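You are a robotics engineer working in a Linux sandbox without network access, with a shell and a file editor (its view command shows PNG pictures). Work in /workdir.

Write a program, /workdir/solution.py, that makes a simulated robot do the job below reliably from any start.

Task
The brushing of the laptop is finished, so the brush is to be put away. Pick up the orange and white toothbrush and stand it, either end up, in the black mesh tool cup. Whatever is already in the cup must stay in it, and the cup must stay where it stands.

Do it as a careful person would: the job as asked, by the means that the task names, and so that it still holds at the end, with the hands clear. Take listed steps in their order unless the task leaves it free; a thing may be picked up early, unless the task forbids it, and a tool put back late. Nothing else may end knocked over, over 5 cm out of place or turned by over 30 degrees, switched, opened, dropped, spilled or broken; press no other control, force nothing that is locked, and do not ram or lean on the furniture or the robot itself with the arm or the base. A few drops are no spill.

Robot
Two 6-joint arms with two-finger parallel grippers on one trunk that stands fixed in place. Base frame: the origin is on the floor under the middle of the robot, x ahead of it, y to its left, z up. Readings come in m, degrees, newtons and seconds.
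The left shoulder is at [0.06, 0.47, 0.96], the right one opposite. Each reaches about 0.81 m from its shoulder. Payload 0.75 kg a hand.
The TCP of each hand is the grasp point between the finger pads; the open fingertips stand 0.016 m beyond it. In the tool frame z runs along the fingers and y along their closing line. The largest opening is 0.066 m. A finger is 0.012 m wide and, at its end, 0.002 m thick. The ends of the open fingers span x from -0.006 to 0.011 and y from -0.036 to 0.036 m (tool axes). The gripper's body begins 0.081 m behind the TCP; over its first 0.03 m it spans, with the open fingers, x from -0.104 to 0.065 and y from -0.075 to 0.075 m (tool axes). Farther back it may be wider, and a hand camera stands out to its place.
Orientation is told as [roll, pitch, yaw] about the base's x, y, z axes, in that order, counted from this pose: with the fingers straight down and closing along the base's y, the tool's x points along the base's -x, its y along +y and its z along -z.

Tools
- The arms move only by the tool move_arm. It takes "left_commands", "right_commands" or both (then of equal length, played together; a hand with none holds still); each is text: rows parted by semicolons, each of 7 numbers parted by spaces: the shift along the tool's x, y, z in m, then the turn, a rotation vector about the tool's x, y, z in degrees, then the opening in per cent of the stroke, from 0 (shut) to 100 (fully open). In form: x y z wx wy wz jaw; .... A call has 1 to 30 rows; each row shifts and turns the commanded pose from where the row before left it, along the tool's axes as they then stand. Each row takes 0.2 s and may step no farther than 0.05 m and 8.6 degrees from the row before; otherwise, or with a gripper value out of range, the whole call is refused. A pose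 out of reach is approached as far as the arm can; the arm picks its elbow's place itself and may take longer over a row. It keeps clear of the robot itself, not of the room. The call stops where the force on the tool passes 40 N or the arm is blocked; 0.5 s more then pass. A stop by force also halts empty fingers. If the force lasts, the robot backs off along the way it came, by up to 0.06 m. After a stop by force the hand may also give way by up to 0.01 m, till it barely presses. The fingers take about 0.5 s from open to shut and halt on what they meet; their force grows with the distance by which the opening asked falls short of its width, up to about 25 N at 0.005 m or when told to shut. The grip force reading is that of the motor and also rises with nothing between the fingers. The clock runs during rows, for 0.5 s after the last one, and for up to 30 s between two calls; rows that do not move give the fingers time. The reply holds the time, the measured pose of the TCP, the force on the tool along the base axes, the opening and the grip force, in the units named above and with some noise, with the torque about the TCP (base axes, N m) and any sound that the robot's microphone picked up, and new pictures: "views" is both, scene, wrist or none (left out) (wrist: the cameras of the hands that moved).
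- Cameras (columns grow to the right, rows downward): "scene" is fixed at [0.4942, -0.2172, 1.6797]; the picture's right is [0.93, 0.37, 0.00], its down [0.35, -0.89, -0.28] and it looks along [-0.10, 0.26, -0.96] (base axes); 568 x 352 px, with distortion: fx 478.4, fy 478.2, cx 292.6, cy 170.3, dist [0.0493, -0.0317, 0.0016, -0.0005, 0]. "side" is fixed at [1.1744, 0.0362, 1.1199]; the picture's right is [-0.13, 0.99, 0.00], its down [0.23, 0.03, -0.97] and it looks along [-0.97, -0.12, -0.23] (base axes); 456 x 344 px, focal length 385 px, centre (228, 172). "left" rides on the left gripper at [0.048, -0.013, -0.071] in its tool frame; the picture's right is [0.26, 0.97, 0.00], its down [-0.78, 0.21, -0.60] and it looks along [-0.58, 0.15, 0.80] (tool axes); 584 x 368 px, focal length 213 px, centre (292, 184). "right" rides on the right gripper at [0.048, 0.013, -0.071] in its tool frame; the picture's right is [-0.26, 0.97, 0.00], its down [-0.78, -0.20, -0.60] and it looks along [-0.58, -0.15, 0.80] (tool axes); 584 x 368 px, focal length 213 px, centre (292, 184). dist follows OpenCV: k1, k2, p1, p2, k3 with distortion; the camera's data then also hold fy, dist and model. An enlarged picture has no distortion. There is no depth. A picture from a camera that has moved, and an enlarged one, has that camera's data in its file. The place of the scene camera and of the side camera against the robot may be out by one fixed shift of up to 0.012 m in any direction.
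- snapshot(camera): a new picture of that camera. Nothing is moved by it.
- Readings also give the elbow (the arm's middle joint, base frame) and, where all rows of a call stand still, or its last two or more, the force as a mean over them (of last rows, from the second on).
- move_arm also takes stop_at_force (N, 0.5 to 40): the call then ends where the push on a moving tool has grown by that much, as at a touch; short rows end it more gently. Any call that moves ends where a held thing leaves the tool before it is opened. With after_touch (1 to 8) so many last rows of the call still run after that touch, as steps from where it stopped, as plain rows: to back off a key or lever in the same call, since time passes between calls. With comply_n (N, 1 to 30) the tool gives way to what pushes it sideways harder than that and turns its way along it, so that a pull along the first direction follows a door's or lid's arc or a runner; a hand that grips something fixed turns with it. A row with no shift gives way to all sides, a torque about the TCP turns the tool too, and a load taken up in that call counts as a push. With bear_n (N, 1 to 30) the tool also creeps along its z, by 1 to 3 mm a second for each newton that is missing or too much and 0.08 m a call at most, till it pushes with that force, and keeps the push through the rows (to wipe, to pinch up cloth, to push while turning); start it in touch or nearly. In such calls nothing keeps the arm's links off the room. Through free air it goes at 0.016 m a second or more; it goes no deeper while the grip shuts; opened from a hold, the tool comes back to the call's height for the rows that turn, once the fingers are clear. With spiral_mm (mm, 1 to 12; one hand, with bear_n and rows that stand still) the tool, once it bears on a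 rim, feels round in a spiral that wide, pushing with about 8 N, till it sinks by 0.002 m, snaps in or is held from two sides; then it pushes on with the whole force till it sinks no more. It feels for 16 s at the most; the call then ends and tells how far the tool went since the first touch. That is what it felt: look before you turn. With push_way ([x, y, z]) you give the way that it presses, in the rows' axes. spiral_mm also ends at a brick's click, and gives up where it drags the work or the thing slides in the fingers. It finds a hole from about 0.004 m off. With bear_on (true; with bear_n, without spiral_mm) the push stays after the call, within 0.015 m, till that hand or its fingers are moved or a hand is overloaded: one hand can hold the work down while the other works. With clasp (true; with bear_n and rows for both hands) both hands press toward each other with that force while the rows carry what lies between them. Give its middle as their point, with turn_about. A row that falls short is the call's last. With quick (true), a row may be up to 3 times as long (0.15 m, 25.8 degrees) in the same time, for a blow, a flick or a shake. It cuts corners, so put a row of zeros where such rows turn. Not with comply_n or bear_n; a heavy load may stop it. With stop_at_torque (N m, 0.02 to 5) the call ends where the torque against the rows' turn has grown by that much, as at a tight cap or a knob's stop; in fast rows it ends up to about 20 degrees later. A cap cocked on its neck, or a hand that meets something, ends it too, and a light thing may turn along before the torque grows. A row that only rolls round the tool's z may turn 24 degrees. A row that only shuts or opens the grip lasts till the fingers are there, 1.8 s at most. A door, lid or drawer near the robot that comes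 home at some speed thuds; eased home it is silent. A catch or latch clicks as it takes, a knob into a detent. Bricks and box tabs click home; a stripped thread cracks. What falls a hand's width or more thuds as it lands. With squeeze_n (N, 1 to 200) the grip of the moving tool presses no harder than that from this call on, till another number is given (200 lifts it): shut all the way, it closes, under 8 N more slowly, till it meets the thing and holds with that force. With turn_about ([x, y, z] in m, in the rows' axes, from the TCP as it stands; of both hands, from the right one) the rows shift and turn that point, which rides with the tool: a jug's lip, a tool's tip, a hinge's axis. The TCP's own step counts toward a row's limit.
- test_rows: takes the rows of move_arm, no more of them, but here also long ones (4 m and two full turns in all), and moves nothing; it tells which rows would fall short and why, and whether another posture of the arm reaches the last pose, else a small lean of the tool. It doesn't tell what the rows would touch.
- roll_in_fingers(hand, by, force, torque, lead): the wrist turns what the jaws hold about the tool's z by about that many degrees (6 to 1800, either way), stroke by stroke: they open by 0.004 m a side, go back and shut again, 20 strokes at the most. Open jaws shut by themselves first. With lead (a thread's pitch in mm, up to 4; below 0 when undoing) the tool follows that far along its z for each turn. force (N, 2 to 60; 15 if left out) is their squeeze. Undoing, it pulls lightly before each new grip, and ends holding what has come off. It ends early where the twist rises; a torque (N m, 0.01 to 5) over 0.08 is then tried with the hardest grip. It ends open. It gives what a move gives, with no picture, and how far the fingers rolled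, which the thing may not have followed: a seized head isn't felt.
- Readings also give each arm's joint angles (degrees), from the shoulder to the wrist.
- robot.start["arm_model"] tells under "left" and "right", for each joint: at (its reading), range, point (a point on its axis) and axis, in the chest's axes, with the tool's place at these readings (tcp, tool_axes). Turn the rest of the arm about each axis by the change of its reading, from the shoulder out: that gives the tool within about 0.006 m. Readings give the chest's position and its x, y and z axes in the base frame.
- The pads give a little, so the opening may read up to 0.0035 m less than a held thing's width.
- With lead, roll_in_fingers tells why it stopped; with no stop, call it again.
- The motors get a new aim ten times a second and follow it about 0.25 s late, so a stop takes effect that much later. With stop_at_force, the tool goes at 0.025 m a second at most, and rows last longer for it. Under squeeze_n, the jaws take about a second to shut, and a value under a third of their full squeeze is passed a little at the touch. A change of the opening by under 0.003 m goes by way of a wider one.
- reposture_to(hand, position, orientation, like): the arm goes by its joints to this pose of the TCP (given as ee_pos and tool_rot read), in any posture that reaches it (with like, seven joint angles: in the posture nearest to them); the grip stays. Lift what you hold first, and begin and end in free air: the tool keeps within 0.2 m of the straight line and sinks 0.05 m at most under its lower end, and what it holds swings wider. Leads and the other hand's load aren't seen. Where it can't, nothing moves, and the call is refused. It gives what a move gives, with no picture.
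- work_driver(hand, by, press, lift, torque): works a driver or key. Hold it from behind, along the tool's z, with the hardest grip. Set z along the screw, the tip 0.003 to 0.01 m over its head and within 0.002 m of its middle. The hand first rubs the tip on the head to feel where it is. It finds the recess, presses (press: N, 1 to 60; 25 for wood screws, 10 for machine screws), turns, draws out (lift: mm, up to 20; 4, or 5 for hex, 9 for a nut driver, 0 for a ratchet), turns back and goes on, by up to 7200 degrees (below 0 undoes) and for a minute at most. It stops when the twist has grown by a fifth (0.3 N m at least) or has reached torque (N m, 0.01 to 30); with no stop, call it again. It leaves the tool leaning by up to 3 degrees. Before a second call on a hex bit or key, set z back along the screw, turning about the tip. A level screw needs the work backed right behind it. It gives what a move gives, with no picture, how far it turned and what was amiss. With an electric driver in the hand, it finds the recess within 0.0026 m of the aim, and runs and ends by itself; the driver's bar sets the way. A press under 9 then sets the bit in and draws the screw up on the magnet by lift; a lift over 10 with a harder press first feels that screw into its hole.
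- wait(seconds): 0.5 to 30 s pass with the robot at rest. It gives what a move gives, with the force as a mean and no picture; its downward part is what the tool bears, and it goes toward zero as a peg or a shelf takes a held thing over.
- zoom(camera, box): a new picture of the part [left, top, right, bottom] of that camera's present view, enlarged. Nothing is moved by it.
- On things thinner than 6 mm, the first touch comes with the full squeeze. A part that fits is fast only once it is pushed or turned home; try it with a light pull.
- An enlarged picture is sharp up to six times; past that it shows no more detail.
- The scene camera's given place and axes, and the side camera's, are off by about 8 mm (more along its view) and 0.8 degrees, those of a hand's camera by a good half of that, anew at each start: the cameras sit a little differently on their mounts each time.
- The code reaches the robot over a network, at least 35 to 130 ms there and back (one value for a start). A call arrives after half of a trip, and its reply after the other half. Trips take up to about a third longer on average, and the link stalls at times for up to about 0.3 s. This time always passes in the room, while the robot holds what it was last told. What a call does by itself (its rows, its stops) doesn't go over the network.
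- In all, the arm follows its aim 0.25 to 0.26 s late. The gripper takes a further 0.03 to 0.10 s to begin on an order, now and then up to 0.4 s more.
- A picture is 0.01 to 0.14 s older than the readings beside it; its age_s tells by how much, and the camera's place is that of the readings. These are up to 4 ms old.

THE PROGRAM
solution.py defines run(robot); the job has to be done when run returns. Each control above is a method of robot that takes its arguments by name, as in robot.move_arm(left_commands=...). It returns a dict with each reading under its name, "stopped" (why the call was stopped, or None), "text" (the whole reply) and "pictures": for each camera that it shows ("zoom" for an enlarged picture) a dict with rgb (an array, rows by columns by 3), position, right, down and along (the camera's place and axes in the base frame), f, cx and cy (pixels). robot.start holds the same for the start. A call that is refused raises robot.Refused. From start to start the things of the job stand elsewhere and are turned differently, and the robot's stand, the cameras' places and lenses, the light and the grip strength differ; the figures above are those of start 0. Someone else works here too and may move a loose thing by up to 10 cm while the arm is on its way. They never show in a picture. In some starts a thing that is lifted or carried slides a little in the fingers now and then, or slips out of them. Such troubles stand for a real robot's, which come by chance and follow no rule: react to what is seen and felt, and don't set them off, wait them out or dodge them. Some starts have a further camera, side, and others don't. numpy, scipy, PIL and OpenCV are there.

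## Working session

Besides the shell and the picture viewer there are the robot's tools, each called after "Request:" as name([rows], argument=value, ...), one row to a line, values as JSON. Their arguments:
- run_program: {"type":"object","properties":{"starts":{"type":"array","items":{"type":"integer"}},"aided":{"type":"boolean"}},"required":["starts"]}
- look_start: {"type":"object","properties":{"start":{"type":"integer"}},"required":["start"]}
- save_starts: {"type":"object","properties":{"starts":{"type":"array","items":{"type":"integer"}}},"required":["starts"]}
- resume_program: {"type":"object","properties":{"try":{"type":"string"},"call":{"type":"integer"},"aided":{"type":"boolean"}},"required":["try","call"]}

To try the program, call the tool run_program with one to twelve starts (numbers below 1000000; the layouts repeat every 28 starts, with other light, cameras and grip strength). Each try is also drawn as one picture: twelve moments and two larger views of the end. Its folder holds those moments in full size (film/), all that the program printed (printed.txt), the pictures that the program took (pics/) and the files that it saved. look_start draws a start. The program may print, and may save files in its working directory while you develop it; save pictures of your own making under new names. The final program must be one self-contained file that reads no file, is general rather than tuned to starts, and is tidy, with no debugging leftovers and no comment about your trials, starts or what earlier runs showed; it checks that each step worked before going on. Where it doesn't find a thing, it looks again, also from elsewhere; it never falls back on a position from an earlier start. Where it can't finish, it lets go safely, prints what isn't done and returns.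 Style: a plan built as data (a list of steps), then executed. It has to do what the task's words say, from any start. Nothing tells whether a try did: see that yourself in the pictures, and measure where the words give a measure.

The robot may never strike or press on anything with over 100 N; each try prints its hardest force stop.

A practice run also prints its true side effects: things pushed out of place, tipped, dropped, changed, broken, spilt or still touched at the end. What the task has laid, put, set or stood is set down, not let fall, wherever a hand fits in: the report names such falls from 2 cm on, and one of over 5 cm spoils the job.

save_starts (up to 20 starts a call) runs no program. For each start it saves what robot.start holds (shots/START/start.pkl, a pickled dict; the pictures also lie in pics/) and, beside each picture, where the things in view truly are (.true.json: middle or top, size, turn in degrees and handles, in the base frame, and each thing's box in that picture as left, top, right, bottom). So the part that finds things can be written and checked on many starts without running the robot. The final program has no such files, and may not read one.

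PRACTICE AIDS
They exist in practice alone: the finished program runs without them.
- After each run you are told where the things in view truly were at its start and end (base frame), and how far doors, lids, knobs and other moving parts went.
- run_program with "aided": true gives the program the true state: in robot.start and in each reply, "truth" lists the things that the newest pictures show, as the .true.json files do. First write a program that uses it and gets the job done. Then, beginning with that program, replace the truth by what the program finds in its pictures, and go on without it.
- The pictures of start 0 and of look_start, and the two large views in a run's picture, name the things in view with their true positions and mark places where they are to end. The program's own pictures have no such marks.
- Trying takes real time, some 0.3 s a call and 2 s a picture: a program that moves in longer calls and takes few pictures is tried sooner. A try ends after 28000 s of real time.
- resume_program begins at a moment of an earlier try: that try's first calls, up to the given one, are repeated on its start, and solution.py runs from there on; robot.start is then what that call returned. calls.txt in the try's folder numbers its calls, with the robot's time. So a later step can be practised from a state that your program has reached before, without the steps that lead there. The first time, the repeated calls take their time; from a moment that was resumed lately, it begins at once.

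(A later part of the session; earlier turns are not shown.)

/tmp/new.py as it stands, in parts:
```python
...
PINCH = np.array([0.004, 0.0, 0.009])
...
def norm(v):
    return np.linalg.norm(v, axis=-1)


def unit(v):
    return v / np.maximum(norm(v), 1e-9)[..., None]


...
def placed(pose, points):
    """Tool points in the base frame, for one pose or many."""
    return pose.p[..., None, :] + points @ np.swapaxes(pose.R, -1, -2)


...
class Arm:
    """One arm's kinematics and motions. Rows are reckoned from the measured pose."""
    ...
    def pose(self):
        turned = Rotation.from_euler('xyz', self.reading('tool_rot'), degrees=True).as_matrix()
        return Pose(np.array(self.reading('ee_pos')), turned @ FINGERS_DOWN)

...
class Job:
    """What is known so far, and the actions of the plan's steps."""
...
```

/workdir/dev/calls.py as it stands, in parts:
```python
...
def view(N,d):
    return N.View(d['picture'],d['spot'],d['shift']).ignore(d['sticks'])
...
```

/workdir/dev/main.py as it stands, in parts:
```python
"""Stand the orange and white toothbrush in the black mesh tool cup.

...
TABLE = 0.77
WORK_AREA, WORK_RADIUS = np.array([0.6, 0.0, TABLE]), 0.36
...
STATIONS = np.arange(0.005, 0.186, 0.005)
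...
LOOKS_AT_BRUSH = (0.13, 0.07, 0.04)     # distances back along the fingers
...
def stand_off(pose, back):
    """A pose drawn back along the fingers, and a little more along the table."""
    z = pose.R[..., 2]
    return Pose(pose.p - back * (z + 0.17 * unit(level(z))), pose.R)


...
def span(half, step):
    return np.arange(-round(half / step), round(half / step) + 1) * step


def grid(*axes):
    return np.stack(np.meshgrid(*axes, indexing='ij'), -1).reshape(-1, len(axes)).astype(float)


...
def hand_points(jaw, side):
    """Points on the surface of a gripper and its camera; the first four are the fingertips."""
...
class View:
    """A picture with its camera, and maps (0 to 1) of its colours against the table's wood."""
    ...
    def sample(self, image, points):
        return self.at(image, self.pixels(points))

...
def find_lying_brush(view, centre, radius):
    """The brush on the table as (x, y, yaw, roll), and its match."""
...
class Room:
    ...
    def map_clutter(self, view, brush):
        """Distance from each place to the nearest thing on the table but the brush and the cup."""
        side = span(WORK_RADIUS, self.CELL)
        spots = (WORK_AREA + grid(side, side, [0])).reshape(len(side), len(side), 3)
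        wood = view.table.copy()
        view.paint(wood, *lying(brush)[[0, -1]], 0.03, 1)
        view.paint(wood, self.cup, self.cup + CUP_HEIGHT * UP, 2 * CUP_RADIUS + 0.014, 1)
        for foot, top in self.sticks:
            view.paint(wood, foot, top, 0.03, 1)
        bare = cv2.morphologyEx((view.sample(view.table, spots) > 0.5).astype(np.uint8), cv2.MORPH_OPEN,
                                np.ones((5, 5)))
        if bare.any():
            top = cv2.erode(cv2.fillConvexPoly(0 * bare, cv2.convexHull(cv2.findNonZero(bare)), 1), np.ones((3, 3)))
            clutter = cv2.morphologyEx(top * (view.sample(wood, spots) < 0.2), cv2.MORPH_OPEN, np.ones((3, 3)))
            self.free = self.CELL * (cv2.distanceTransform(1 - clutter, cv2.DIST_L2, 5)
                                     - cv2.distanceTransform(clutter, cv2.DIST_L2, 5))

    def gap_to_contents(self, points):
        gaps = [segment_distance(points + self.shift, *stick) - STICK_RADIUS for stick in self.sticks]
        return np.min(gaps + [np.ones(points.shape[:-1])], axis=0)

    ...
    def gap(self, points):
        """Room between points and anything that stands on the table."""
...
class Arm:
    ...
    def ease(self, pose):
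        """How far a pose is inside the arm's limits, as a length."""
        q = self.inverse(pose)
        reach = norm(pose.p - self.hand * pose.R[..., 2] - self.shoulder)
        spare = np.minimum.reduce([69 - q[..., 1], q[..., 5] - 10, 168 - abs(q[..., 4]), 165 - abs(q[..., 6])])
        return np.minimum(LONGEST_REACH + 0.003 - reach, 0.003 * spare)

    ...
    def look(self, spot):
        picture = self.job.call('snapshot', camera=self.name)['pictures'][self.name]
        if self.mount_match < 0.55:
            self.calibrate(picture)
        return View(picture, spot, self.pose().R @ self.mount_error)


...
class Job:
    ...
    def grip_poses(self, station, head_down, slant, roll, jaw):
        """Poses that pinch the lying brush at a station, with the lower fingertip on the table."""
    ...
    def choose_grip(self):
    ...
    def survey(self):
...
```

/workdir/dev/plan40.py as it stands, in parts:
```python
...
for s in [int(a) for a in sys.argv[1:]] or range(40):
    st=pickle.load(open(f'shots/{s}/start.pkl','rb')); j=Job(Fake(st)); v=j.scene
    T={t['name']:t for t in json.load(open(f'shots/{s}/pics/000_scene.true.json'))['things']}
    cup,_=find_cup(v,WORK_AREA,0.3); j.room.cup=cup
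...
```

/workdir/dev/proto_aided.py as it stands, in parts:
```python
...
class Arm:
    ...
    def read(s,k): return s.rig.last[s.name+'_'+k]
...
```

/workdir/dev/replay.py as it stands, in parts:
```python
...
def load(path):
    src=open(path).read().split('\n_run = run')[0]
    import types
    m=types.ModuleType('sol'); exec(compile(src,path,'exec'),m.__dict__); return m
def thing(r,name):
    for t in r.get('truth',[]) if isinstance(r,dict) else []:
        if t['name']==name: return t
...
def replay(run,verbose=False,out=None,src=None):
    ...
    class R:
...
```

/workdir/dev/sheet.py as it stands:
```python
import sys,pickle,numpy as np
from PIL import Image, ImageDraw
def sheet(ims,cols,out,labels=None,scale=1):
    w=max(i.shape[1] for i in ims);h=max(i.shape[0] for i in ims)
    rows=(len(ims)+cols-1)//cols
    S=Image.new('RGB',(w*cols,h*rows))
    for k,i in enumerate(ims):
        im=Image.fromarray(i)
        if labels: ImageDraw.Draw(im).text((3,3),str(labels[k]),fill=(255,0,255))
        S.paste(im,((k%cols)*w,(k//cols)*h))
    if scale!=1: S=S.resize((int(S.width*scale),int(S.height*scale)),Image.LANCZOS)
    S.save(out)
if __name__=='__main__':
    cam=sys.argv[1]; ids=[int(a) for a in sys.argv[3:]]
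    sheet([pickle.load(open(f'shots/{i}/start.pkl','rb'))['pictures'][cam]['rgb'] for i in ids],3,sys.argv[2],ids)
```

```bash
cd /workdir; python3 dev/replay.py runs/008_start4 -v -p /tmp/a.png | sed -n '/lift it/,$p' | cut -c1-150; python3 dev/replay.py runs/008_start8 -v -p /tmp/b.png | sed -n '/lift it/,$p' | cut -c1-150;  python3 - <<'E'
from PIL import Image
a=Image.open('/tmp/a.png'); b=Image.open('/tmp/b.png')
S=Image.new('RGB',(b.width,a.height+b.height)); S.paste(a,(0,0)); S.paste(b,(0,a.height)); S.resize((S.width*4//5,S.height*4//5)).save('/tmp/c.png')
E
```

```text
 31 lift it   l n= 6 [525.  54. 812.] F [-4  3 -8] w 0.0075 B ([0.562, 0.046, 0.803], 178.0, 84, 0.794) C ([0.53, -0.13], 0)  
 32 turn the  l n=30 [ 452.  -94. 1045.] F [  9 -24  -3] w 0.0075 B ([0.47, -0.114, 1.023], 144.0, 72, 0.937) C ([0.53, -0.13], 0)  
   [33] held match 0.75 dpinch [-11.  -3.   0.] dtip [ -8. -16.   9.] tip [ 0.509 -0.14   0.946]
   way [-0.94   0.342  0.   ] axis [-0.452  0.296  0.841] toolz [ 0.975 -0.187 -0.124] shift [-0.01  -0.009  0.   ]
 34 guide its l n= 2 [ 456.  -81. 1046.] F [ 11 -29  -2] w 0.0075 B ([0.474, -0.101, 1.025], 145.0, 73, 0.938) C ([0.53, -0.13], 0)  
 35 guide its l n= 6 [ 460.  -77. 1032.] F [ 3 -8  5] w 0.0075 B ([0.477, -0.099, 1.011], 142.0, 71, 0.925) C ([0.53, -0.13], 0)  
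   [36] held match 0.76 dpinch [ 2. -2.  0.] dtip [ 0. -2. -1.] tip [ 0.517 -0.129  0.935]
 37 guide its l n=10 [461. -77. 959.] F [ 2 -6  3] w 0.0075 B ([0.477, -0.099, 0.936], 142.0, 73, 0.848) C ([0.53, -0.13], 0)  
   [38] held match 0.74 dpinch [ 2. -3.  0.] dtip [-1. -1.  5.] tip [ 0.515 -0.126  0.863]
 39 set it on l n= 8 [ 496. -103.  907.] F [-14  25   3] w 0.0075 B ([0.508, -0.115, 0.878], 166.0, 89, 0.783) C ([0.53, -0.13], 0)  
 40 set it on l n= 1 [ 498. -107.  907.] F [-14  30   3] w 0.0075 B ([0.51, -0.119, 0.878], 166.0, 89, 0.783) C ([0.53, -0.13], 0)  
 41 set it on l n= 1 [ 498. -107.  906.] F [-11  19   4] w 0.0075 B ([0.51, -0.119, 0.876], 166.0, 89, 0.781) C ([0.53, -0.13], 0)  
 42 set it on l n= 1 [ 499. -107.  906.] F [-7 12  3] w 0.0075 B ([0.511, -0.119, 0.876], 165.0, 89, 0.781) C ([0.53, -0.13], 0)  
 43 set it on l n= 1 [ 499. -107.  903.] F [-5  8  4] w 0.0075 B ([0.511, -0.118, 0.873], 165.0, 89, 0.778) C ([0.53, -0.13], 0)  
 44 set it on l n= 1 [ 499. -106.  897.] F [-6 11  4] w 0.0075 B ([0.511, -0.118, 0.868], 166.0, 89, 0.773) C ([0.53, -0.13], 0)  
 45 set it on l n= 1 [ 500. -107.  897.] F [-7 13  5] w 0.0075 B ([0.511, -0.118, 0.867], 166.0, 89, 0.772) C ([0.53, -0.13], 0)  
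 46 set it on l n= 1 [ 500. -107.  897.] F [-10  18   6] w 0.0075 B ([0.512, -0.118, 0.867], 166.0, 89, 0.772) C ([0.53, -0.13], 0)  
 47 set it on l n= 1 [ 500. -107.  897.] F [ 0 -1  7] w 0.0075 B ([0.512, -0.119, 0.867], 168.0, 90, 0.772) C ([0.53, -0.13], 0)  
 48 set it on l n= 1 [ 501. -107.  897.] F [-6 13  7] w 0.0075 B ([0.512, -0.119, 0.867], 168.0, 90, 0.772) C ([0.53, -0.13], 0)  
 49 set it on l n= 1 [ 501. -108.  897.] F [-3  6  7] w 0.0075 B ([0.512, -0.119, 0.867], 168.0, 90, 0.772) C ([0.53, -0.13], 0)  
 50 let go an l n= 1 [ 501. -108.  896.] F [-5 10  6] w 0.0075 B ([0.512, -0.12, 0.867], 169.0, 90, 0.772) C ([0.53, -0.13], 0)  
 51 let go an l n= 4 [ 499. -106.  887.] F [-14  24   4] w 0.0332 B ([0.503, -0.116, 0.865], 165.0, 89, 0.772) C ([0.53, -0.13], 0)  
 52 let go an l n=11 [421. -83. 924.] F [ 10 -25  -7] w 0.0332 B ([0.49, -0.124, 0.86], 173.0, 108, 0.769) C ([0.519, -0.133], 0)  
 53 let go an l n=30 [ 304.  319. 1081.] F [10 -8  6] w 0.0332 B ([0.49, -0.124, 0.86], 173.0, 108, 0.769) C ([0.519, -0.133], 0)  
 54 let go an l n= 2 [ 280.  332. 1087.] F [10 -7  6] w 0.0332 B ([0.49, -0.124, 0.86], 173.0, 108, 0.769) C ([0.519, -0.133], 0)  
   [55] standing 0.62
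The toothbrush stands in the cup.
 31 lift it   l n= 6 [540.  59. 812.] F [-1  1 -9] w 0.0107 B ([0.577, 0.053, 0.806], 9.0, 68, 0.794) C ([0.58, -0.08], 0)  
 32 turn the  l n=30 [ 529.  -31. 1034.] F [ 17 -28   0] w 0.0109 B ([0.538, -0.063, 1.014], -50.0, 122, 0.928) C ([0.58, -0.08], 0)  
 33 turn the  l n= 4 [ 514.  -55. 1052.] F [ 16 -28  -1] w 0.0109 B ([0.523, -0.08, 1.031], -15.0, 104, 0.941) C ([0.58, -0.08], 0)  
   [34] held match 0.56 dpinch [-14. -10.   0.] dtip [  1. -11.  13.] tip [ 0.558 -0.083  0.951]
   way [-0.94   0.342  0.   ] axis [-0.46   0.089  0.883] toolz [ 0.965 -0.174 -0.195] shift [-0.021 -0.014  0.   ]
 35 guide its l n= 1 [ 508.  -47. 1055.] F [ 13 -27  -2] w 0.0109 B ([0.518, -0.072, 1.033], -14.0, 103, 0.944) C ([0.58, -0.08], 0)  
 36 guide its l n= 6 [ 512.  -43. 1037.] F [ 2 -6  5] w 0.0109 B ([0.522, -0.068, 1.014], -17.0, 105, 0.925) C ([0.58, -0.08], 0)  
   [37] held match 0.57 dpinch [3. 0. 0.] dtip [0. 2. 4.] tip [ 0.558 -0.069  0.941]
 38 guide its l n=11 [512. -48. 953.] F [ 2 -2  5] w 0.0109 B ([0.52, -0.073, 0.928], -15.0, 102, 0.838) C ([0.579, -0.08], 1)  
   [39] held match 0.65 dpinch [-6. -3.  0.] dtip [-3. -4. -6.] tip [ 0.554 -0.075  0.851]
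 40 set it on l n= 7 [551. -49. 911.] F [-16  25   3] w 0.0109 B ([0.555, -0.07, 0.883], -23.0, 97, 0.787) C ([0.578, -0.08], 0)  
 41 set it on l n= 1 [556. -50. 910.] F [-17  27   1] w 0.0109 B ([0.56, -0.072, 0.883], -23.0, 97, 0.787) C ([0.578, -0.08], 0)  
 42 set it on l n= 1 [556. -51. 908.] F [-13  20   4] w 0.0109 B ([0.56, -0.072, 0.88], -23.0, 97, 0.785) C ([0.578, -0.08], 0)  
 43 set it on l n= 1 [556. -50. 907.] F [-9 12  3] w 0.0109 B ([0.561, -0.072, 0.879], -23.0, 97, 0.784) C ([0.578, -0.08], 0)  
 44 set it on l n= 1 [557. -50. 905.] F [-6  6  4] w 0.0109 B ([0.561, -0.072, 0.877], -24.0, 97, 0.782) C ([0.578, -0.08], 0)  
 45 set it on l n= 1 [557. -51. 903.] F [ 5 -8  3] w 0.0109 B ([0.562, -0.072, 0.876], -25.0, 98, 0.78) C ([0.578, -0.08], 0)  
 46 set it on l n= 1 [557. -49. 899.] F [ 5 -9  4] w 0.0109 B ([0.561, -0.071, 0.871], -25.0, 98, 0.776) C ([0.578, -0.08], 0)  
 47 set it on l n= 1 [557. -50. 898.] F [ 4 -7  4] w 0.0109 B ([0.561, -0.071, 0.87], -25.0, 98, 0.775) C ([0.578, -0.08], 0)  
 48 set it on l n= 1 [557. -49. 895.] F [ 5 -7  5] w 0.0109 B ([0.561, -0.071, 0.868], -25.0, 98, 0.772) C ([0.578, -0.08], 0)  
 49 set it on l n= 1 [556. -50. 895.] F [ 7 -9  5] w 0.0109 B ([0.561, -0.072, 0.868], -24.0, 98, 0.772) C ([0.578, -0.08], 0)  
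 50 set it on l n= 1 [556. -51. 895.] F [  5 -11   7] w 0.0109 B ([0.56, -0.072, 0.867], -23.0, 98, 0.772) C ([0.578, -0.08], 0)  
 51 set it on l n= 1 [556. -51. 895.] F [ 2 -2  7] w 0.0109 B ([0.56, -0.072, 0.867], -23.0, 98, 0.772) C ([0.578, -0.08], 0)  
 52 let go an l n= 1 [556. -51. 895.] F [ 4 -8  6] w 0.0109 B ([0.56, -0.072, 0.867], -23.0, 98, 0.772) C ([0.578, -0.08], 0)  
 53 let go an l n= 4 [554. -50. 888.] F [-5  7  3] w 0.0324 B ([0.552, -0.072, 0.856], -14.0, 115, 0.77) C ([0.578, -0.08], 0)  
 54 let go an l n=11 [476. -34. 930.] F [ 12 -22  -4] w 0.0324 B ([0.55, -0.07, 0.856], -9.0, 118, 0.77) C ([0.575, -0.076], 0)  
 55 let go an l n=30 [ 280.  332. 1087.] F [ 9 -7  6] w 0.0324 B ([0.55, -0.07, 0.856], -9.0, 118, 0.77) C ([0.575, -0.076], 0)  
   [56] standing 0.60
The toothbrush stands in the cup.
```

View /tmp/c.png

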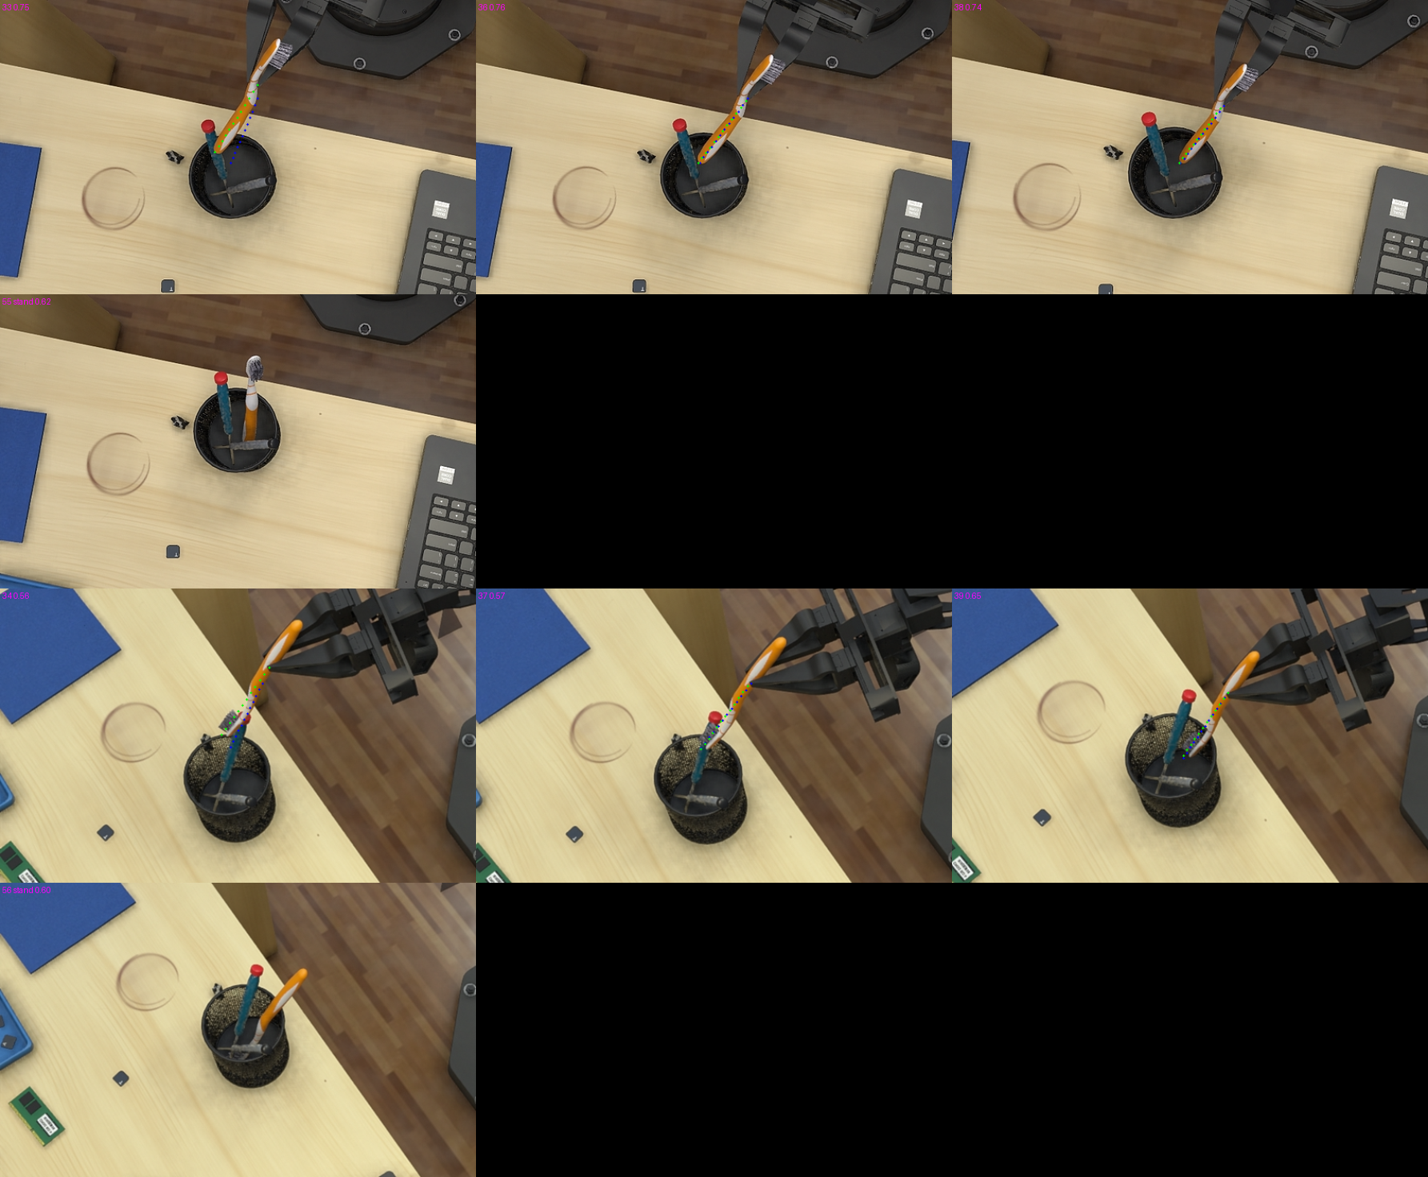

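```bash
cd /workdir; cp /tmp/new.py dev/main.py; cat > dev/station.py <<'E'
import sys; sys.path.insert(0,'/workdir/dev')
import replay,io,contextlib,numpy as np,pickle
for run in sys.argv[1:]:
    old=replay.load; rec={}
    def ld(p):
        M=old(p)
        cr=M.Arm.creep
        def creep(self,*a):
            h=cr(self,*a); rec.setdefault('creep',[]).append(round(h*1000)); return h
        M.Arm.creep=creep
        li=M.Job.lift
        def lift(j): rec['tip']=np.linalg.norm(j.tip-M.PINCH); rec['grip']=j.grip; rec['brush']=j.brush; rec['scene']=j.brush_in_scene; li(j)
        sg=M.Job.sight_tip
        def sight(j):
            b=replay.thing(j.readings,'orange toothbrush'); pose=j.grip.arm.pose(); pin=M.placed(pose,M.PINCH[None])[0]
            r=sg(j); ax=pose.R@M.unit(M.PINCH-j.tip)
            if b: rec.setdefault('true',[]).append((round(1000*(0.095+(pin[2]-b['centre'][2])/ax[2])),round(1000*np.linalg.norm(j.tip-M.PINCH))))
            return r
        M.Job.sight_tip=sight
        M.PLAN=[s._replace(action=lift) if s.name=='lift it' else s for s in M.PLAN]
        return M
    replay.load=ld
    with contextlib.redirect_stdout(io.StringIO()): replay.replay(run)
    replay.load=old
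    g=rec['grip']; t=replay.thing(pickle.load(open(run+'/log.pkl','rb'))[0],'orange toothbrush')
    print(run[5:],g.arm.name[0],*g[1:],'lower believed %.0f'%(rec['tip']*1000),'by height/believed',rec['true'],'creeps',rec['creep'],'wrist-true',((rec['brush'][:2]-t['centre'][:2])*1000).round(),'scene-true',((rec['scene'][:2]-t['centre'][:2])*1000).round())
E
python3 dev/station.py runs/008_start{2,4,8} > /tmp/1.txt & python3 dev/station.py runs/008_start{9,10} runs/007_start12; wait; cat /tmp/1.txt
```

```text
008_start9 r 8 True 45.0 -5.0 55 lower believed 145 by height/believed [(147, 142), (148, 142), (148, 145)] creeps [-1, 6] wrist-true [-1. -6.] scene-true [ -4. -14.]
008_start10 l 28 False 30.0 5.0 55 lower believed 145 by height/believed [(146, 142), (145, 142), (146, 145)] creeps [3, 7] wrist-true [ 7. -5.] scene-true [-2.  2.]
007_start12 r 26 False 30.0 -5.0 55 lower believed 135 by height/believed [(147, 135), (148, 135), (146, 135)] creeps [1, 19] wrist-true [-3.  8.] scene-true [13.  1.]
008_start2 l 12 True 30.0 -15.0 55 lower believed 125 by height/believed [(126, 125), (126, 119), (127, 122), (129, 128)] creeps [-7, -9, -3] wrist-true [ 3. 14.] scene-true [ 3. -4.]
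008_start4 l 24 False 30.0 15.0 55 lower believed 125 by height/believed [(125, 122), (125, 122), (125, 116)] creeps [-2, -5, 11] wrist-true [-6.  4.] scene-true [-5. -3.]
008_start8 l 12 True 30.0 0.0 55 lower believed 125 by height/believed [(122, 119), (124, 113), (127, 119)] creeps [-4, 7] wrist-true [-4. 14.] scene-true [-12.   7.]
```

```bash
cd /workdir; cat > /tmp/t.py <<'E'
import sys,time,pickle,json; sys.path.insert(0,'/workdir/dev')
from main import *
class Fake:
    def __init__(s,st): s.start=st
for s in range(28):
    st=pickle.load(open(f'shots/{s}/start.pkl','rb')); j=Job(Fake(st)); v=j.scene
    T={t['name']:t for t in json.load(open(f'shots/{s}/pics/000_scene.true.json'))['things']}
    cup=np.array(T['mesh tool cup']['centre'][:2]+[TABLE]); j.room.cup=cup
    j.room.sticks=[(cup+np.array(a),cup+np.array(b)) for a,b in(((0.034,0,0),(-0.049,-0.031,0.135)),((0.023,-0.027,0),(-0.005,0.048,0.118)))]
    b=T['orange toothbrush']; j.brush=np.array(b['centre'][:2]+[b['yaw'],0])
    side=span(WORK_RADIUS,0.003); S=(WORK_AREA+grid(side,side,[0])).reshape(len(side),-1,3)-cup
    cl=(((S[...,0]>-0.055)&(S[...,1]>0.21))|(S[...,0]>0.18)).astype(np.uint8)
    j.room.free=0.003*(cv2.distanceTransform(1-cl,cv2.DIST_L2,5)-cv2.distanceTransform(cl,cv2.DIST_L2,5))
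    j.choose_grip(); g=j.grip
    slant, roll = grid(np.arange(30, 56, 5), span(40, 5)).T
    out=[]
    for fe in (0.035,0.045,0.055,0.065):
        best=None
        for arm in j.arms:
            station=int(np.abs(STATIONS-(fe if g.head_down else 0.19-fe)).argmin())
            poses=j.grip_poses(station,g.head_down,slant,roll,g.jaw)
            stages=[stand_off(poses,b) for b in (0,0.02)+LOOKS_AT_BRUSH]
            pts=[placed(x,hand_points(g.jaw,arm.side)) for x in stages]
            M=np.array([arm.ease(x) for x in stages]+[j.room.gap(p).min(-1) for p in pts]+[pts[0][:,16:,2].min(-1)-TABLE])
            k=np.argmax(np.minimum(M.min(0),0.015)-0.000016*roll**2)
            if best is None or M.min(0)[k]>best[0]: best=(M.min(0)[k],arm.name[0],['e0','e2','e13','e7','e4','g0','g2','g13','g7','g4','tab'][M[:,k].argmin()],slant[k],roll[k])
        out.append('%.0f %s %s %.0f/%.0f'%(best[0]*1000,*best[1:]))
    print(s,b['centre'][:2],b['yaw'],'|',g.arm.name[0],*g[1:],'|',' | '.join(out))
E
python3 /tmp/t.py
```

```text
0 [0.583, -0.02] -177.0 | l 28 False 45.0 -10.0 55 | 17 l g0 40/-15 | 17 l g0 45/-10 | 17 l g0 50/-10 | 15 l g0 50/-10
1 [0.532, -0.018] -15.0 | l 8 True 45.0 0.0 55 | 39 l g0 30/0 | 35 l g0 30/0 | 33 l g0 30/0 | 29 l e0 30/0
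2 [0.513, -0.031] -22.0 | l 8 True 45.0 0.0 55 | 43 l g0 30/0 | 34 l g0 30/0 | 27 l g0 30/0 | 20 l g0 30/0
3 [0.551, 0.029] -163.0 | r 28 False 45.0 0.0 55 | 26 r g0 30/0 | 23 r e0 30/0 | 21 r e0 35/0 | 18 r e0 40/0
4 [0.57, 0.039] 175.0 | l 24 False 35.0 10.0 55 | 3 l g0 30/15 | 5 l g0 30/20 | 8 r g0 30/25 | 9 r g0 35/25
5 [0.535, -0.027] -180.0 | r 28 False 45.0 0.0 55 | 24 r g0 30/0 | 29 r g0 30/0 | 24 r g0 30/0 | 18 r g0 30/0
6 [0.592, -0.011] 31.0 | r 5 True 45.0 -20.0 55 | 14 r g0 45/-20 | 17 r g0 30/-25 | 16 l tab 30/-40 | 16 l tab 30/-40
7 [0.551, -0.018] -13.0 | l 8 True 45.0 0.0 55 | 36 l g0 30/0 | 30 l e0 30/0 | 24 l e0 30/0 | 16 r e0 40/5
8 [0.582, 0.047] 8.0 | l 8 True 45.0 0.0 55 | 26 l e0 30/0 | 22 l e0 30/0 | 16 l e0 30/0 | 16 l e0 35/0
9 [0.574, -0.023] -1.0 | r 8 True 50.0 0.0 55 | 21 r g0 45/0 | 17 r g0 50/0 | 17 l g0 50/-10 | 15 l tab 50/-15
10 [0.589, 0.089] 179.0 | l 29 False 40.0 10.0 40 | 12 l g0 40/10 | 9 l g0 30/0 | 10 l g0 30/15 | 15 l g0 30/20
11 [0.527, -0.036] -18.0 | l 8 True 45.0 0.0 55 | 29 l g0 30/0 | 22 l g0 30/0 | 18 l g0 30/0 | 18 l g0 30/0
12 [0.541, -0.005] -160.0 | r 28 False 45.0 -5.0 55 | 15 r g0 50/-5 | 18 r g0 50/0 | 16 l e0 30/-10 | 17 r g0 50/-5
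13 [0.521, -0.032] 5.0 | r 8 True 45.0 0.0 55 | 25 r g0 30/0 | 22 r g0 30/0 | 19 r g0 30/0 | 17 l g0 30/-10
14 [0.538, 0.005] 20.0 | r 8 True 45.0 -5.0 55 | 18 l e0 30/-10 | 19 r tab 50/0 | 23 l g0 30/-15 | 19 l g0 30/-15
15 [0.588, -0.006] 14.0 | l 5 True 45.0 -20.0 55 | 16 l g0 45/-20 | 16 l g0 35/-25 | 15 l g0 40/-25 | 14 l g0 30/-25
16 [0.574, 0.01] -166.0 | r 28 False 45.0 -5.0 55 | 23 l e0 30/-15 | 20 l g0 30/-10 | 20 l e0 30/-10 | 17 l e0 30/-10
17 [0.553, -0.023] 18.0 | r 5 True 50.0 -5.0 55 | 19 l g0 30/-20 | 16 r g0 40/-20 | 16 l g0 35/-25 | 13 r g0 45/-25
18 [0.566, 0.022] -165.0 | r 28 False 45.0 0.0 55 | 21 l e0 30/-10 | 18 l e0 30/-5 | 21 r e0 40/0 | 16 l e0 30/-5
19 [0.587, -0.014] 11.0 | r 8 True 45.0 0.0 55 | 22 l e0 30/-20 | 20 r g0 40/0 | 17 r g0 45/0 | 19 l e0 30/-25
20 [0.554, -0.002] 172.0 | l 29 False 45.0 0.0 55 | 31 l e0 30/0 | 19 l g0 30/0 | 19 l g0 30/0 | 22 l g0 30/0
21 [0.571, -0.022] -2.0 | r 8 True 45.0 0.0 55 | 20 r g0 40/0 | 17 r g0 45/0 | 18 r g0 50/-5 | 15 l g0 50/-10
22 [0.598, -0.023] 172.0 | l 28 False 45.0 -5.0 55 | 18 r e0 40/0 | 17 l e0 45/0 | 19 r e0 45/15 | 18 l e0 45/-5
23 [0.593, -0.026] 0.0 | r 8 True 45.0 0.0 55 | 21 r e0 30/0 | 22 r e0 35/0 | 16 l e0 45/-15 | 18 r g0 45/0
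24 [0.589, -0.006] 166.0 | l 28 False 40.0 5.0 55 | 19 l g0 30/0 | 16 r g0 30/20 | 16 l g0 30/0 | 17 l g0 35/0
25 [0.571, -0.025] 8.0 | r 5 True 50.0 -5.0 55 | 17 l g0 45/-15 | 16 l g0 35/-20 | 15 l g0 45/-20 | 11 l g0 50/-20
26 [0.544, -0.017] 20.0 | r 5 True 50.0 0.0 55 | 24 l g0 30/-20 | 20 l g0 30/-20 | 17 l g0 35/-20 | 14 r g0 45/-20
27 [0.589, 0.04] 177.0 | l 28 False 45.0 0.0 40 | 9 l g0 45/10 | 6 l g0 30/0 | 13 r g0 30/30 | 9 r e0 35/30
```

```bash
cd /workdir; cat > dev/clutter.py <<'E'
import sys; sys.path.insert(0,'/workdir/dev')
import replay,pickle,numpy as np,cv2
from sheet import sheet
N=replay.load('/workdir/dev/main.py')
ims=[];labs=[]
for run in sys.argv[1:]:
    start,log=pickle.load(open(run+'/log.pkl','rb'))
    it=iter([r for n,k,r in log if n in('snapshot','zoom')])
    class R:
        def snapshot(s,**k): return next(it)
        zoom=snapshot
    r=R(); r.start=start
    j=N.Job(r); j.survey(); j.choose_grip(); g=j.grip
    v=N.View([r for n,k,r in log if n=='snapshot'][0]['pictures']['scene'],N.WORK_AREA)
    side=N.span(N.WORK_RADIUS,0.003); spots=(N.WORK_AREA+N.grid(side,side,[0])).reshape(len(side),-1,3)
    im=v.sample(v.picture['rgb'],spots); im[j.room.free<0]=im[j.room.free<0]*0.5+[0,0,127]
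    im=cv2.resize(im.astype(np.uint8),None,fx=2.5,fy=2.5)
    P=N.placed(j.grip_poses(*g[1:]),N.hand_points(g.jaw,g.arm.side)); gap=j.room.gap(P)
    for p,d in zip(P,gap):
        c=((p-N.WORK_AREA+N.WORK_RADIUS)[:2]/0.003*2.5).astype(int); cv2.circle(im,(int(c[1]),int(c[0])),2 if d<0.016 else 1,(255,0,0) if d<0.016 else (0,200,0),-1)
    ims.append(np.ascontiguousarray(im[::-1,::-1][130:530,90:510])); labs.append(run[5:]+' %s %d %d %d gap %.3f'%(g.arm.name[0],g.station,g.slant,g.roll,gap.min()))
sheet(ims,4,'/tmp/a.png',labs)
E
python3 dev/clutter.py runs/008_start{2,4,5,8,9,10} runs/007_start12
```

```text
Traceback (most recent call last):
  File "/workdir/dev/clutter.py", line 13, in <module>
    j=N.Job(r); j.survey(); j.choose_grip(); g=j.grip
                ~~~~~~~~^^
  File "/workdir/dev/main.py", line 831, in survey
    if not (self.spot_brush(view) or any(map(self.spot_brush, self.other_views()))):
            ~~~~~~~~~~~~~~~^^^^^^
  File "/workdir/dev/main.py", line 653, in spot_brush
    seen, seen_match = find_lying_brush(self.close_up(middle, 0.15), middle, 0.15)
                                        ~~~~~~~~~~~~~^^^^^^^^^^^^^^
  File "/workdir/dev/main.py", line 626, in close_up
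    return View(self.call('zoom', camera='scene', box=box)['pictures']['zoom'], spot)
                ~~~~~~~~~~~~~~~~~~~~~~~~~~~~~~~~~~~~~~~~~~~~~~~~~~~~~~^^^^^^^^
KeyError: 'zoom'
```

View /tmp/a.png

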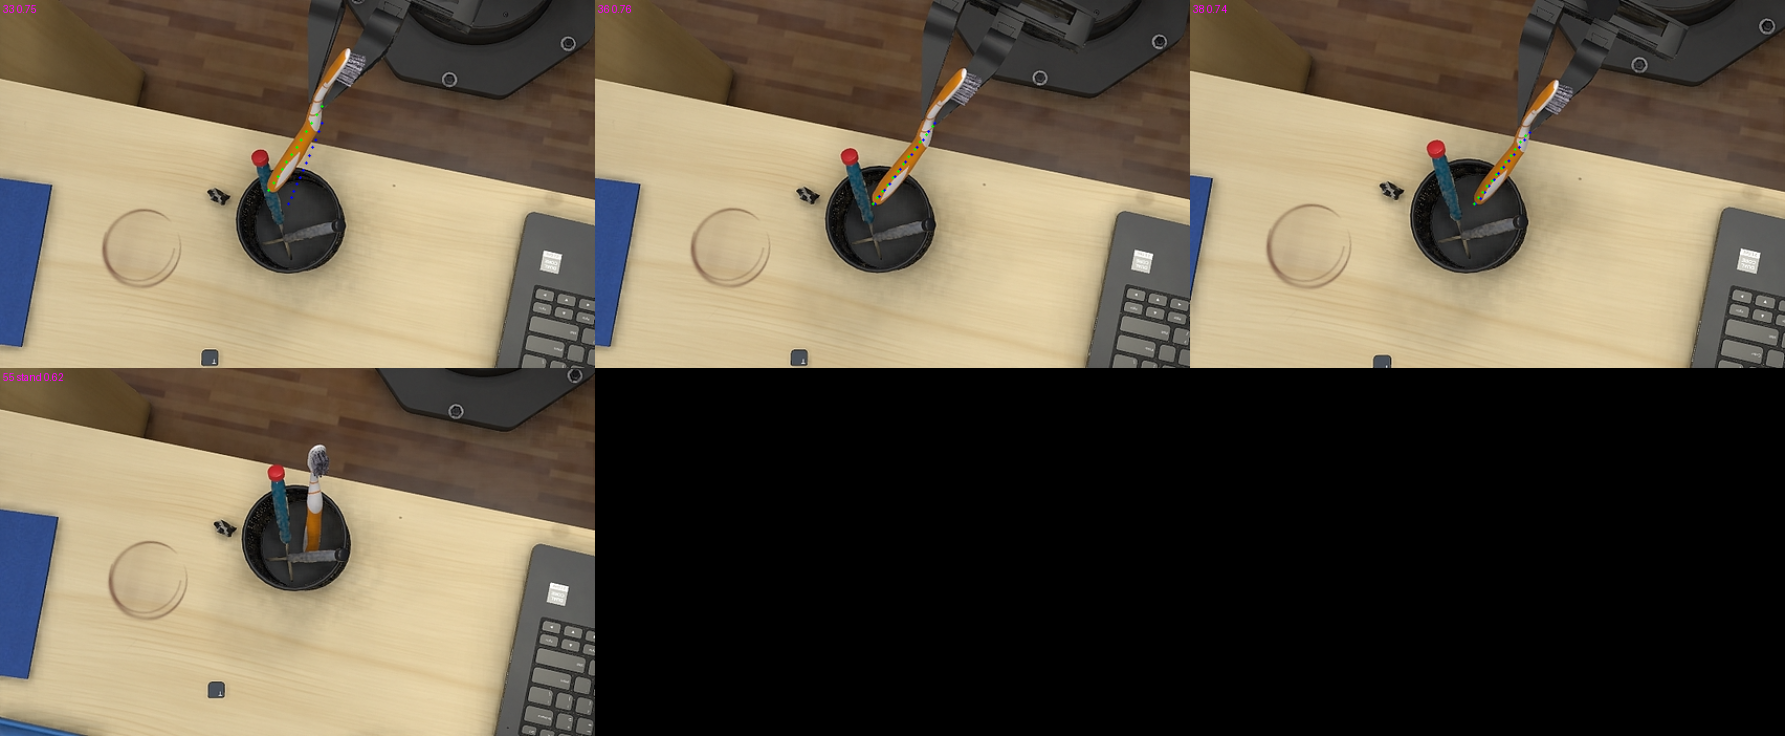

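```bash
cd /workdir; for s in 008_start{2,4,5,8,9,10} 007_start12; do head -8 runs/$s/calls.txt | awk '{printf "%s ",$4}'; echo; done; grep -n "def spot_cup" -A22 dev/main.py | head -40; wc -l dev/main.py
```

```text
move_arm move_arm snapshot zoom zoom move_arm snapshot zoom 
move_arm move_arm snapshot zoom zoom move_arm snapshot zoom 
move_arm move_arm snapshot zoom zoom move_arm snapshot move_arm 
move_arm move_arm snapshot zoom move_arm snapshot move_arm zoom 
move_arm move_arm snapshot zoom zoom move_arm snapshot zoom 
move_arm move_arm snapshot zoom zoom move_arm snapshot move_arm 
move_arm move_arm snapshot zoom zoom move_arm snapshot zoom 
639:    def spot_cup(self, view):
640-        cup, match = find_cup(view, WORK_AREA, WORK_RADIUS)
641-        if match > 0.3:
642-            view = self.close_up(cup + 0.07 * UP, 0.11)
643-            cup, match = find_cup(view, cup, 0.045)
644-        if match > 0.5:
645-            self.room.cup, self.room.sticks = cup, find_contents(view, cup)
646-        return match > 0.5
647-
648-    def spot_brush(self, view):
649-        brush, match = find_lying_brush(view, WORK_AREA, WORK_RADIUS)
650-        if match < 0.1:
651-            return False
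652-        middle = level(brush) + TABLE * UP
653-        seen, seen_match = find_lying_brush(self.close_up(middle, 0.15), middle, 0.15)
654-        self.brush_in_scene = seen if seen_match > 0.35 else None
655-        self.brush = brush if self.brush_in_scene is None else seen - np.r_[self.room.shift, 0]
656-        return max(match, seen_match) > 0.35
657-
658-    def brush_stands(self):
659-        spot = self.room.cup + 0.07 * UP
660-        view = self.close_up(spot, 0.16).ignore(self.room.sticks)
661-        return match_standing_brush(view, self.room.cup) > max(0.25, find_lying_brush(view, spot, 0.2)[1])
981 dev/main.py
```

```bash
cd /workdir; python3 dev/clutter.py runs/008_start{2,4,5,9,10} runs/007_start12; python3 - <<'E'
from PIL import Image
a=Image.open('/tmp/a.png'); b=Image.open('/workdir/runs/008_start8/pics/003_scene.png')
a.paste(b,(850,410)); a.save('/tmp/a.png')
E
```

```text
Traceback (most recent call last):
  File "<stdin>", line 2, in <module>
FileNotFoundError: [Errno 2] No such file or directory: '/workdir/runs/008_start8/pics/003_scene.png'
```

View /tmp/a.png

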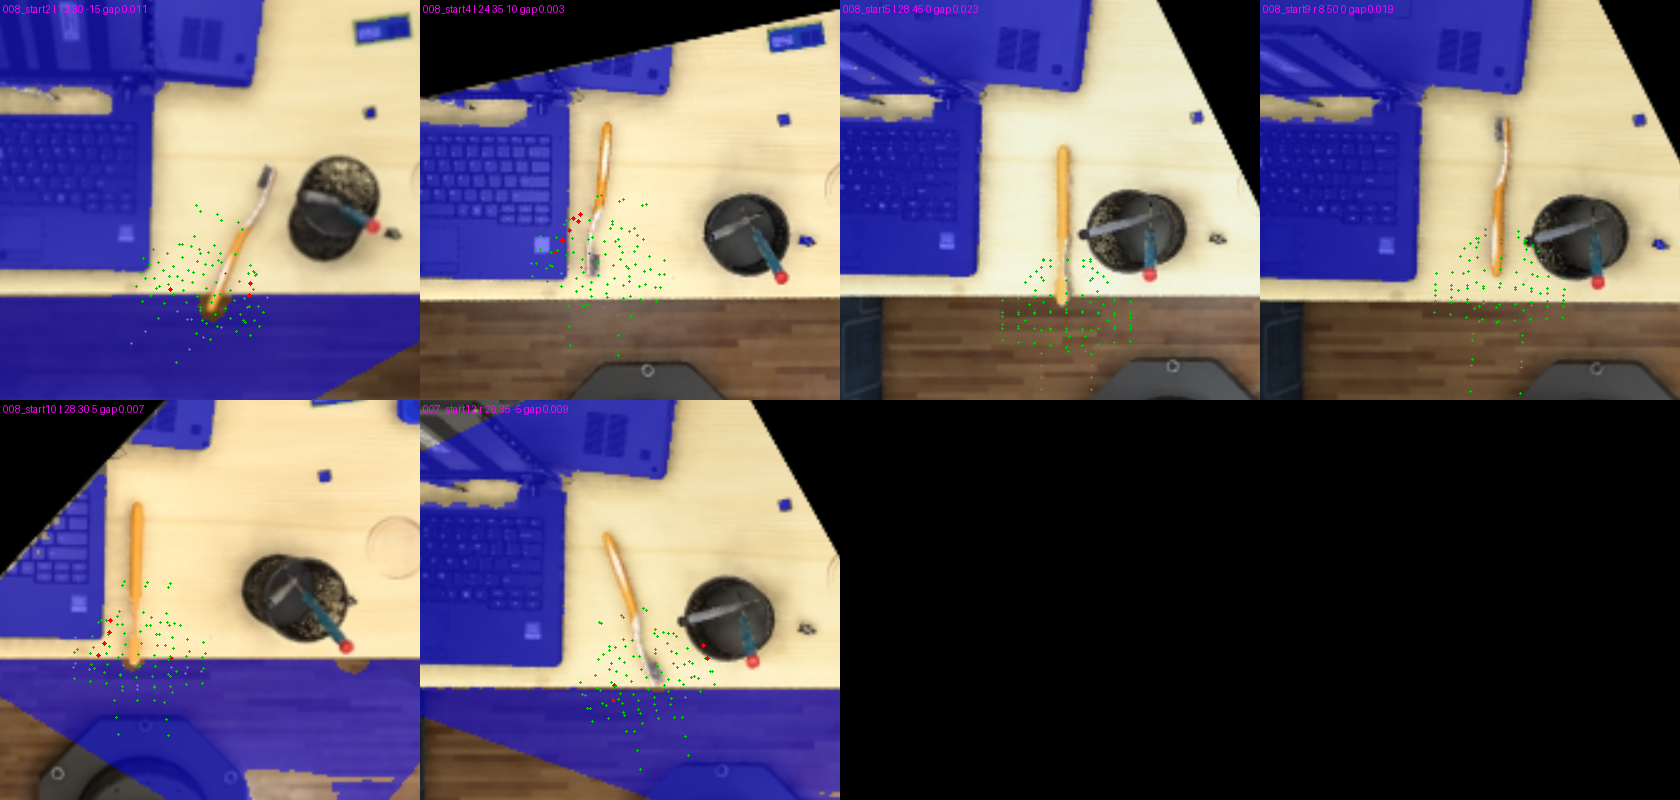

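```bash
cd /workdir; python3 - <<'E'
s=open('dev/main.py').read()
a=s.index("        bare = cv2.morphologyEx("); b=s.index("    def gap_to_contents(")
s=s[:a]+'''        bare = cv2.morphologyEx(np.uint8(view.sample(view.table, spots) > 0.5), cv2.MORPH_OPEN, np.ones((5, 5)))
        count, labels, stats, _ = cv2.connectedComponentsWithStats(bare)
        if count > 1:
            front_edge = spots[labels == 1 + stats[1:, cv2.CC_STAT_AREA].argmax(), 0].min()
            covered = (spots[..., 0] > front_edge + 0.01) & (view.sample(1 - wood, spots) > 0.8)
            clutter = cv2.morphologyEx(np.uint8(covered), cv2.MORPH_OPEN, np.ones((3, 3)))
            self.free = self.CELL * (cv2.distanceTransform(1 - clutter, cv2.DIST_L2, 5)
                                     - cv2.distanceTransform(clutter, cv2.DIST_L2, 5))

'''+s[b:]
open('dev/main.py','w').write(s)
E
python3 dev/clutter.py runs/008_start{2,4,10} runs/007_start12; python3 - <<'E'
import sys; sys.path.insert(0,'/workdir/dev')
from main import *
import pickle
from PIL import Image
st,log=pickle.load(open('/workdir/runs/008_start8/log.pkl','rb'))
v=View(log[2][2]['pictures']['scene'],WORK_AREA)
print(find_lying_brush(v,WORK_AREA,0.36))
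p=log[5][2]['pictures']['left']; w=View(p,WORK_AREA); print(find_lying_brush(w,WORK_AREA,0.36))
a=Image.open('/tmp/a.png'); S=Image.new('RGB',(1736,768)); S.paste(a,(0,0))
S.paste(Image.fromarray(v.picture['rgb']),(0,400)); S.paste(Image.fromarray((np.dstack([v.orange,v.pale,v.table])*255).astype(np.uint8)),(570,400)); S.paste(Image.fromarray(p['rgb']),(1150,400)); S.save('/tmp/a.png')
E
```

```text
(array([0.56373292, 0.05186179, 6.97380214, 0.        ]), np.float64(0.2406722549135438))
(array([  0.46667052,   0.34056705, 186.5       , 120.        ]), np.float64(0.04025238267914437))
```

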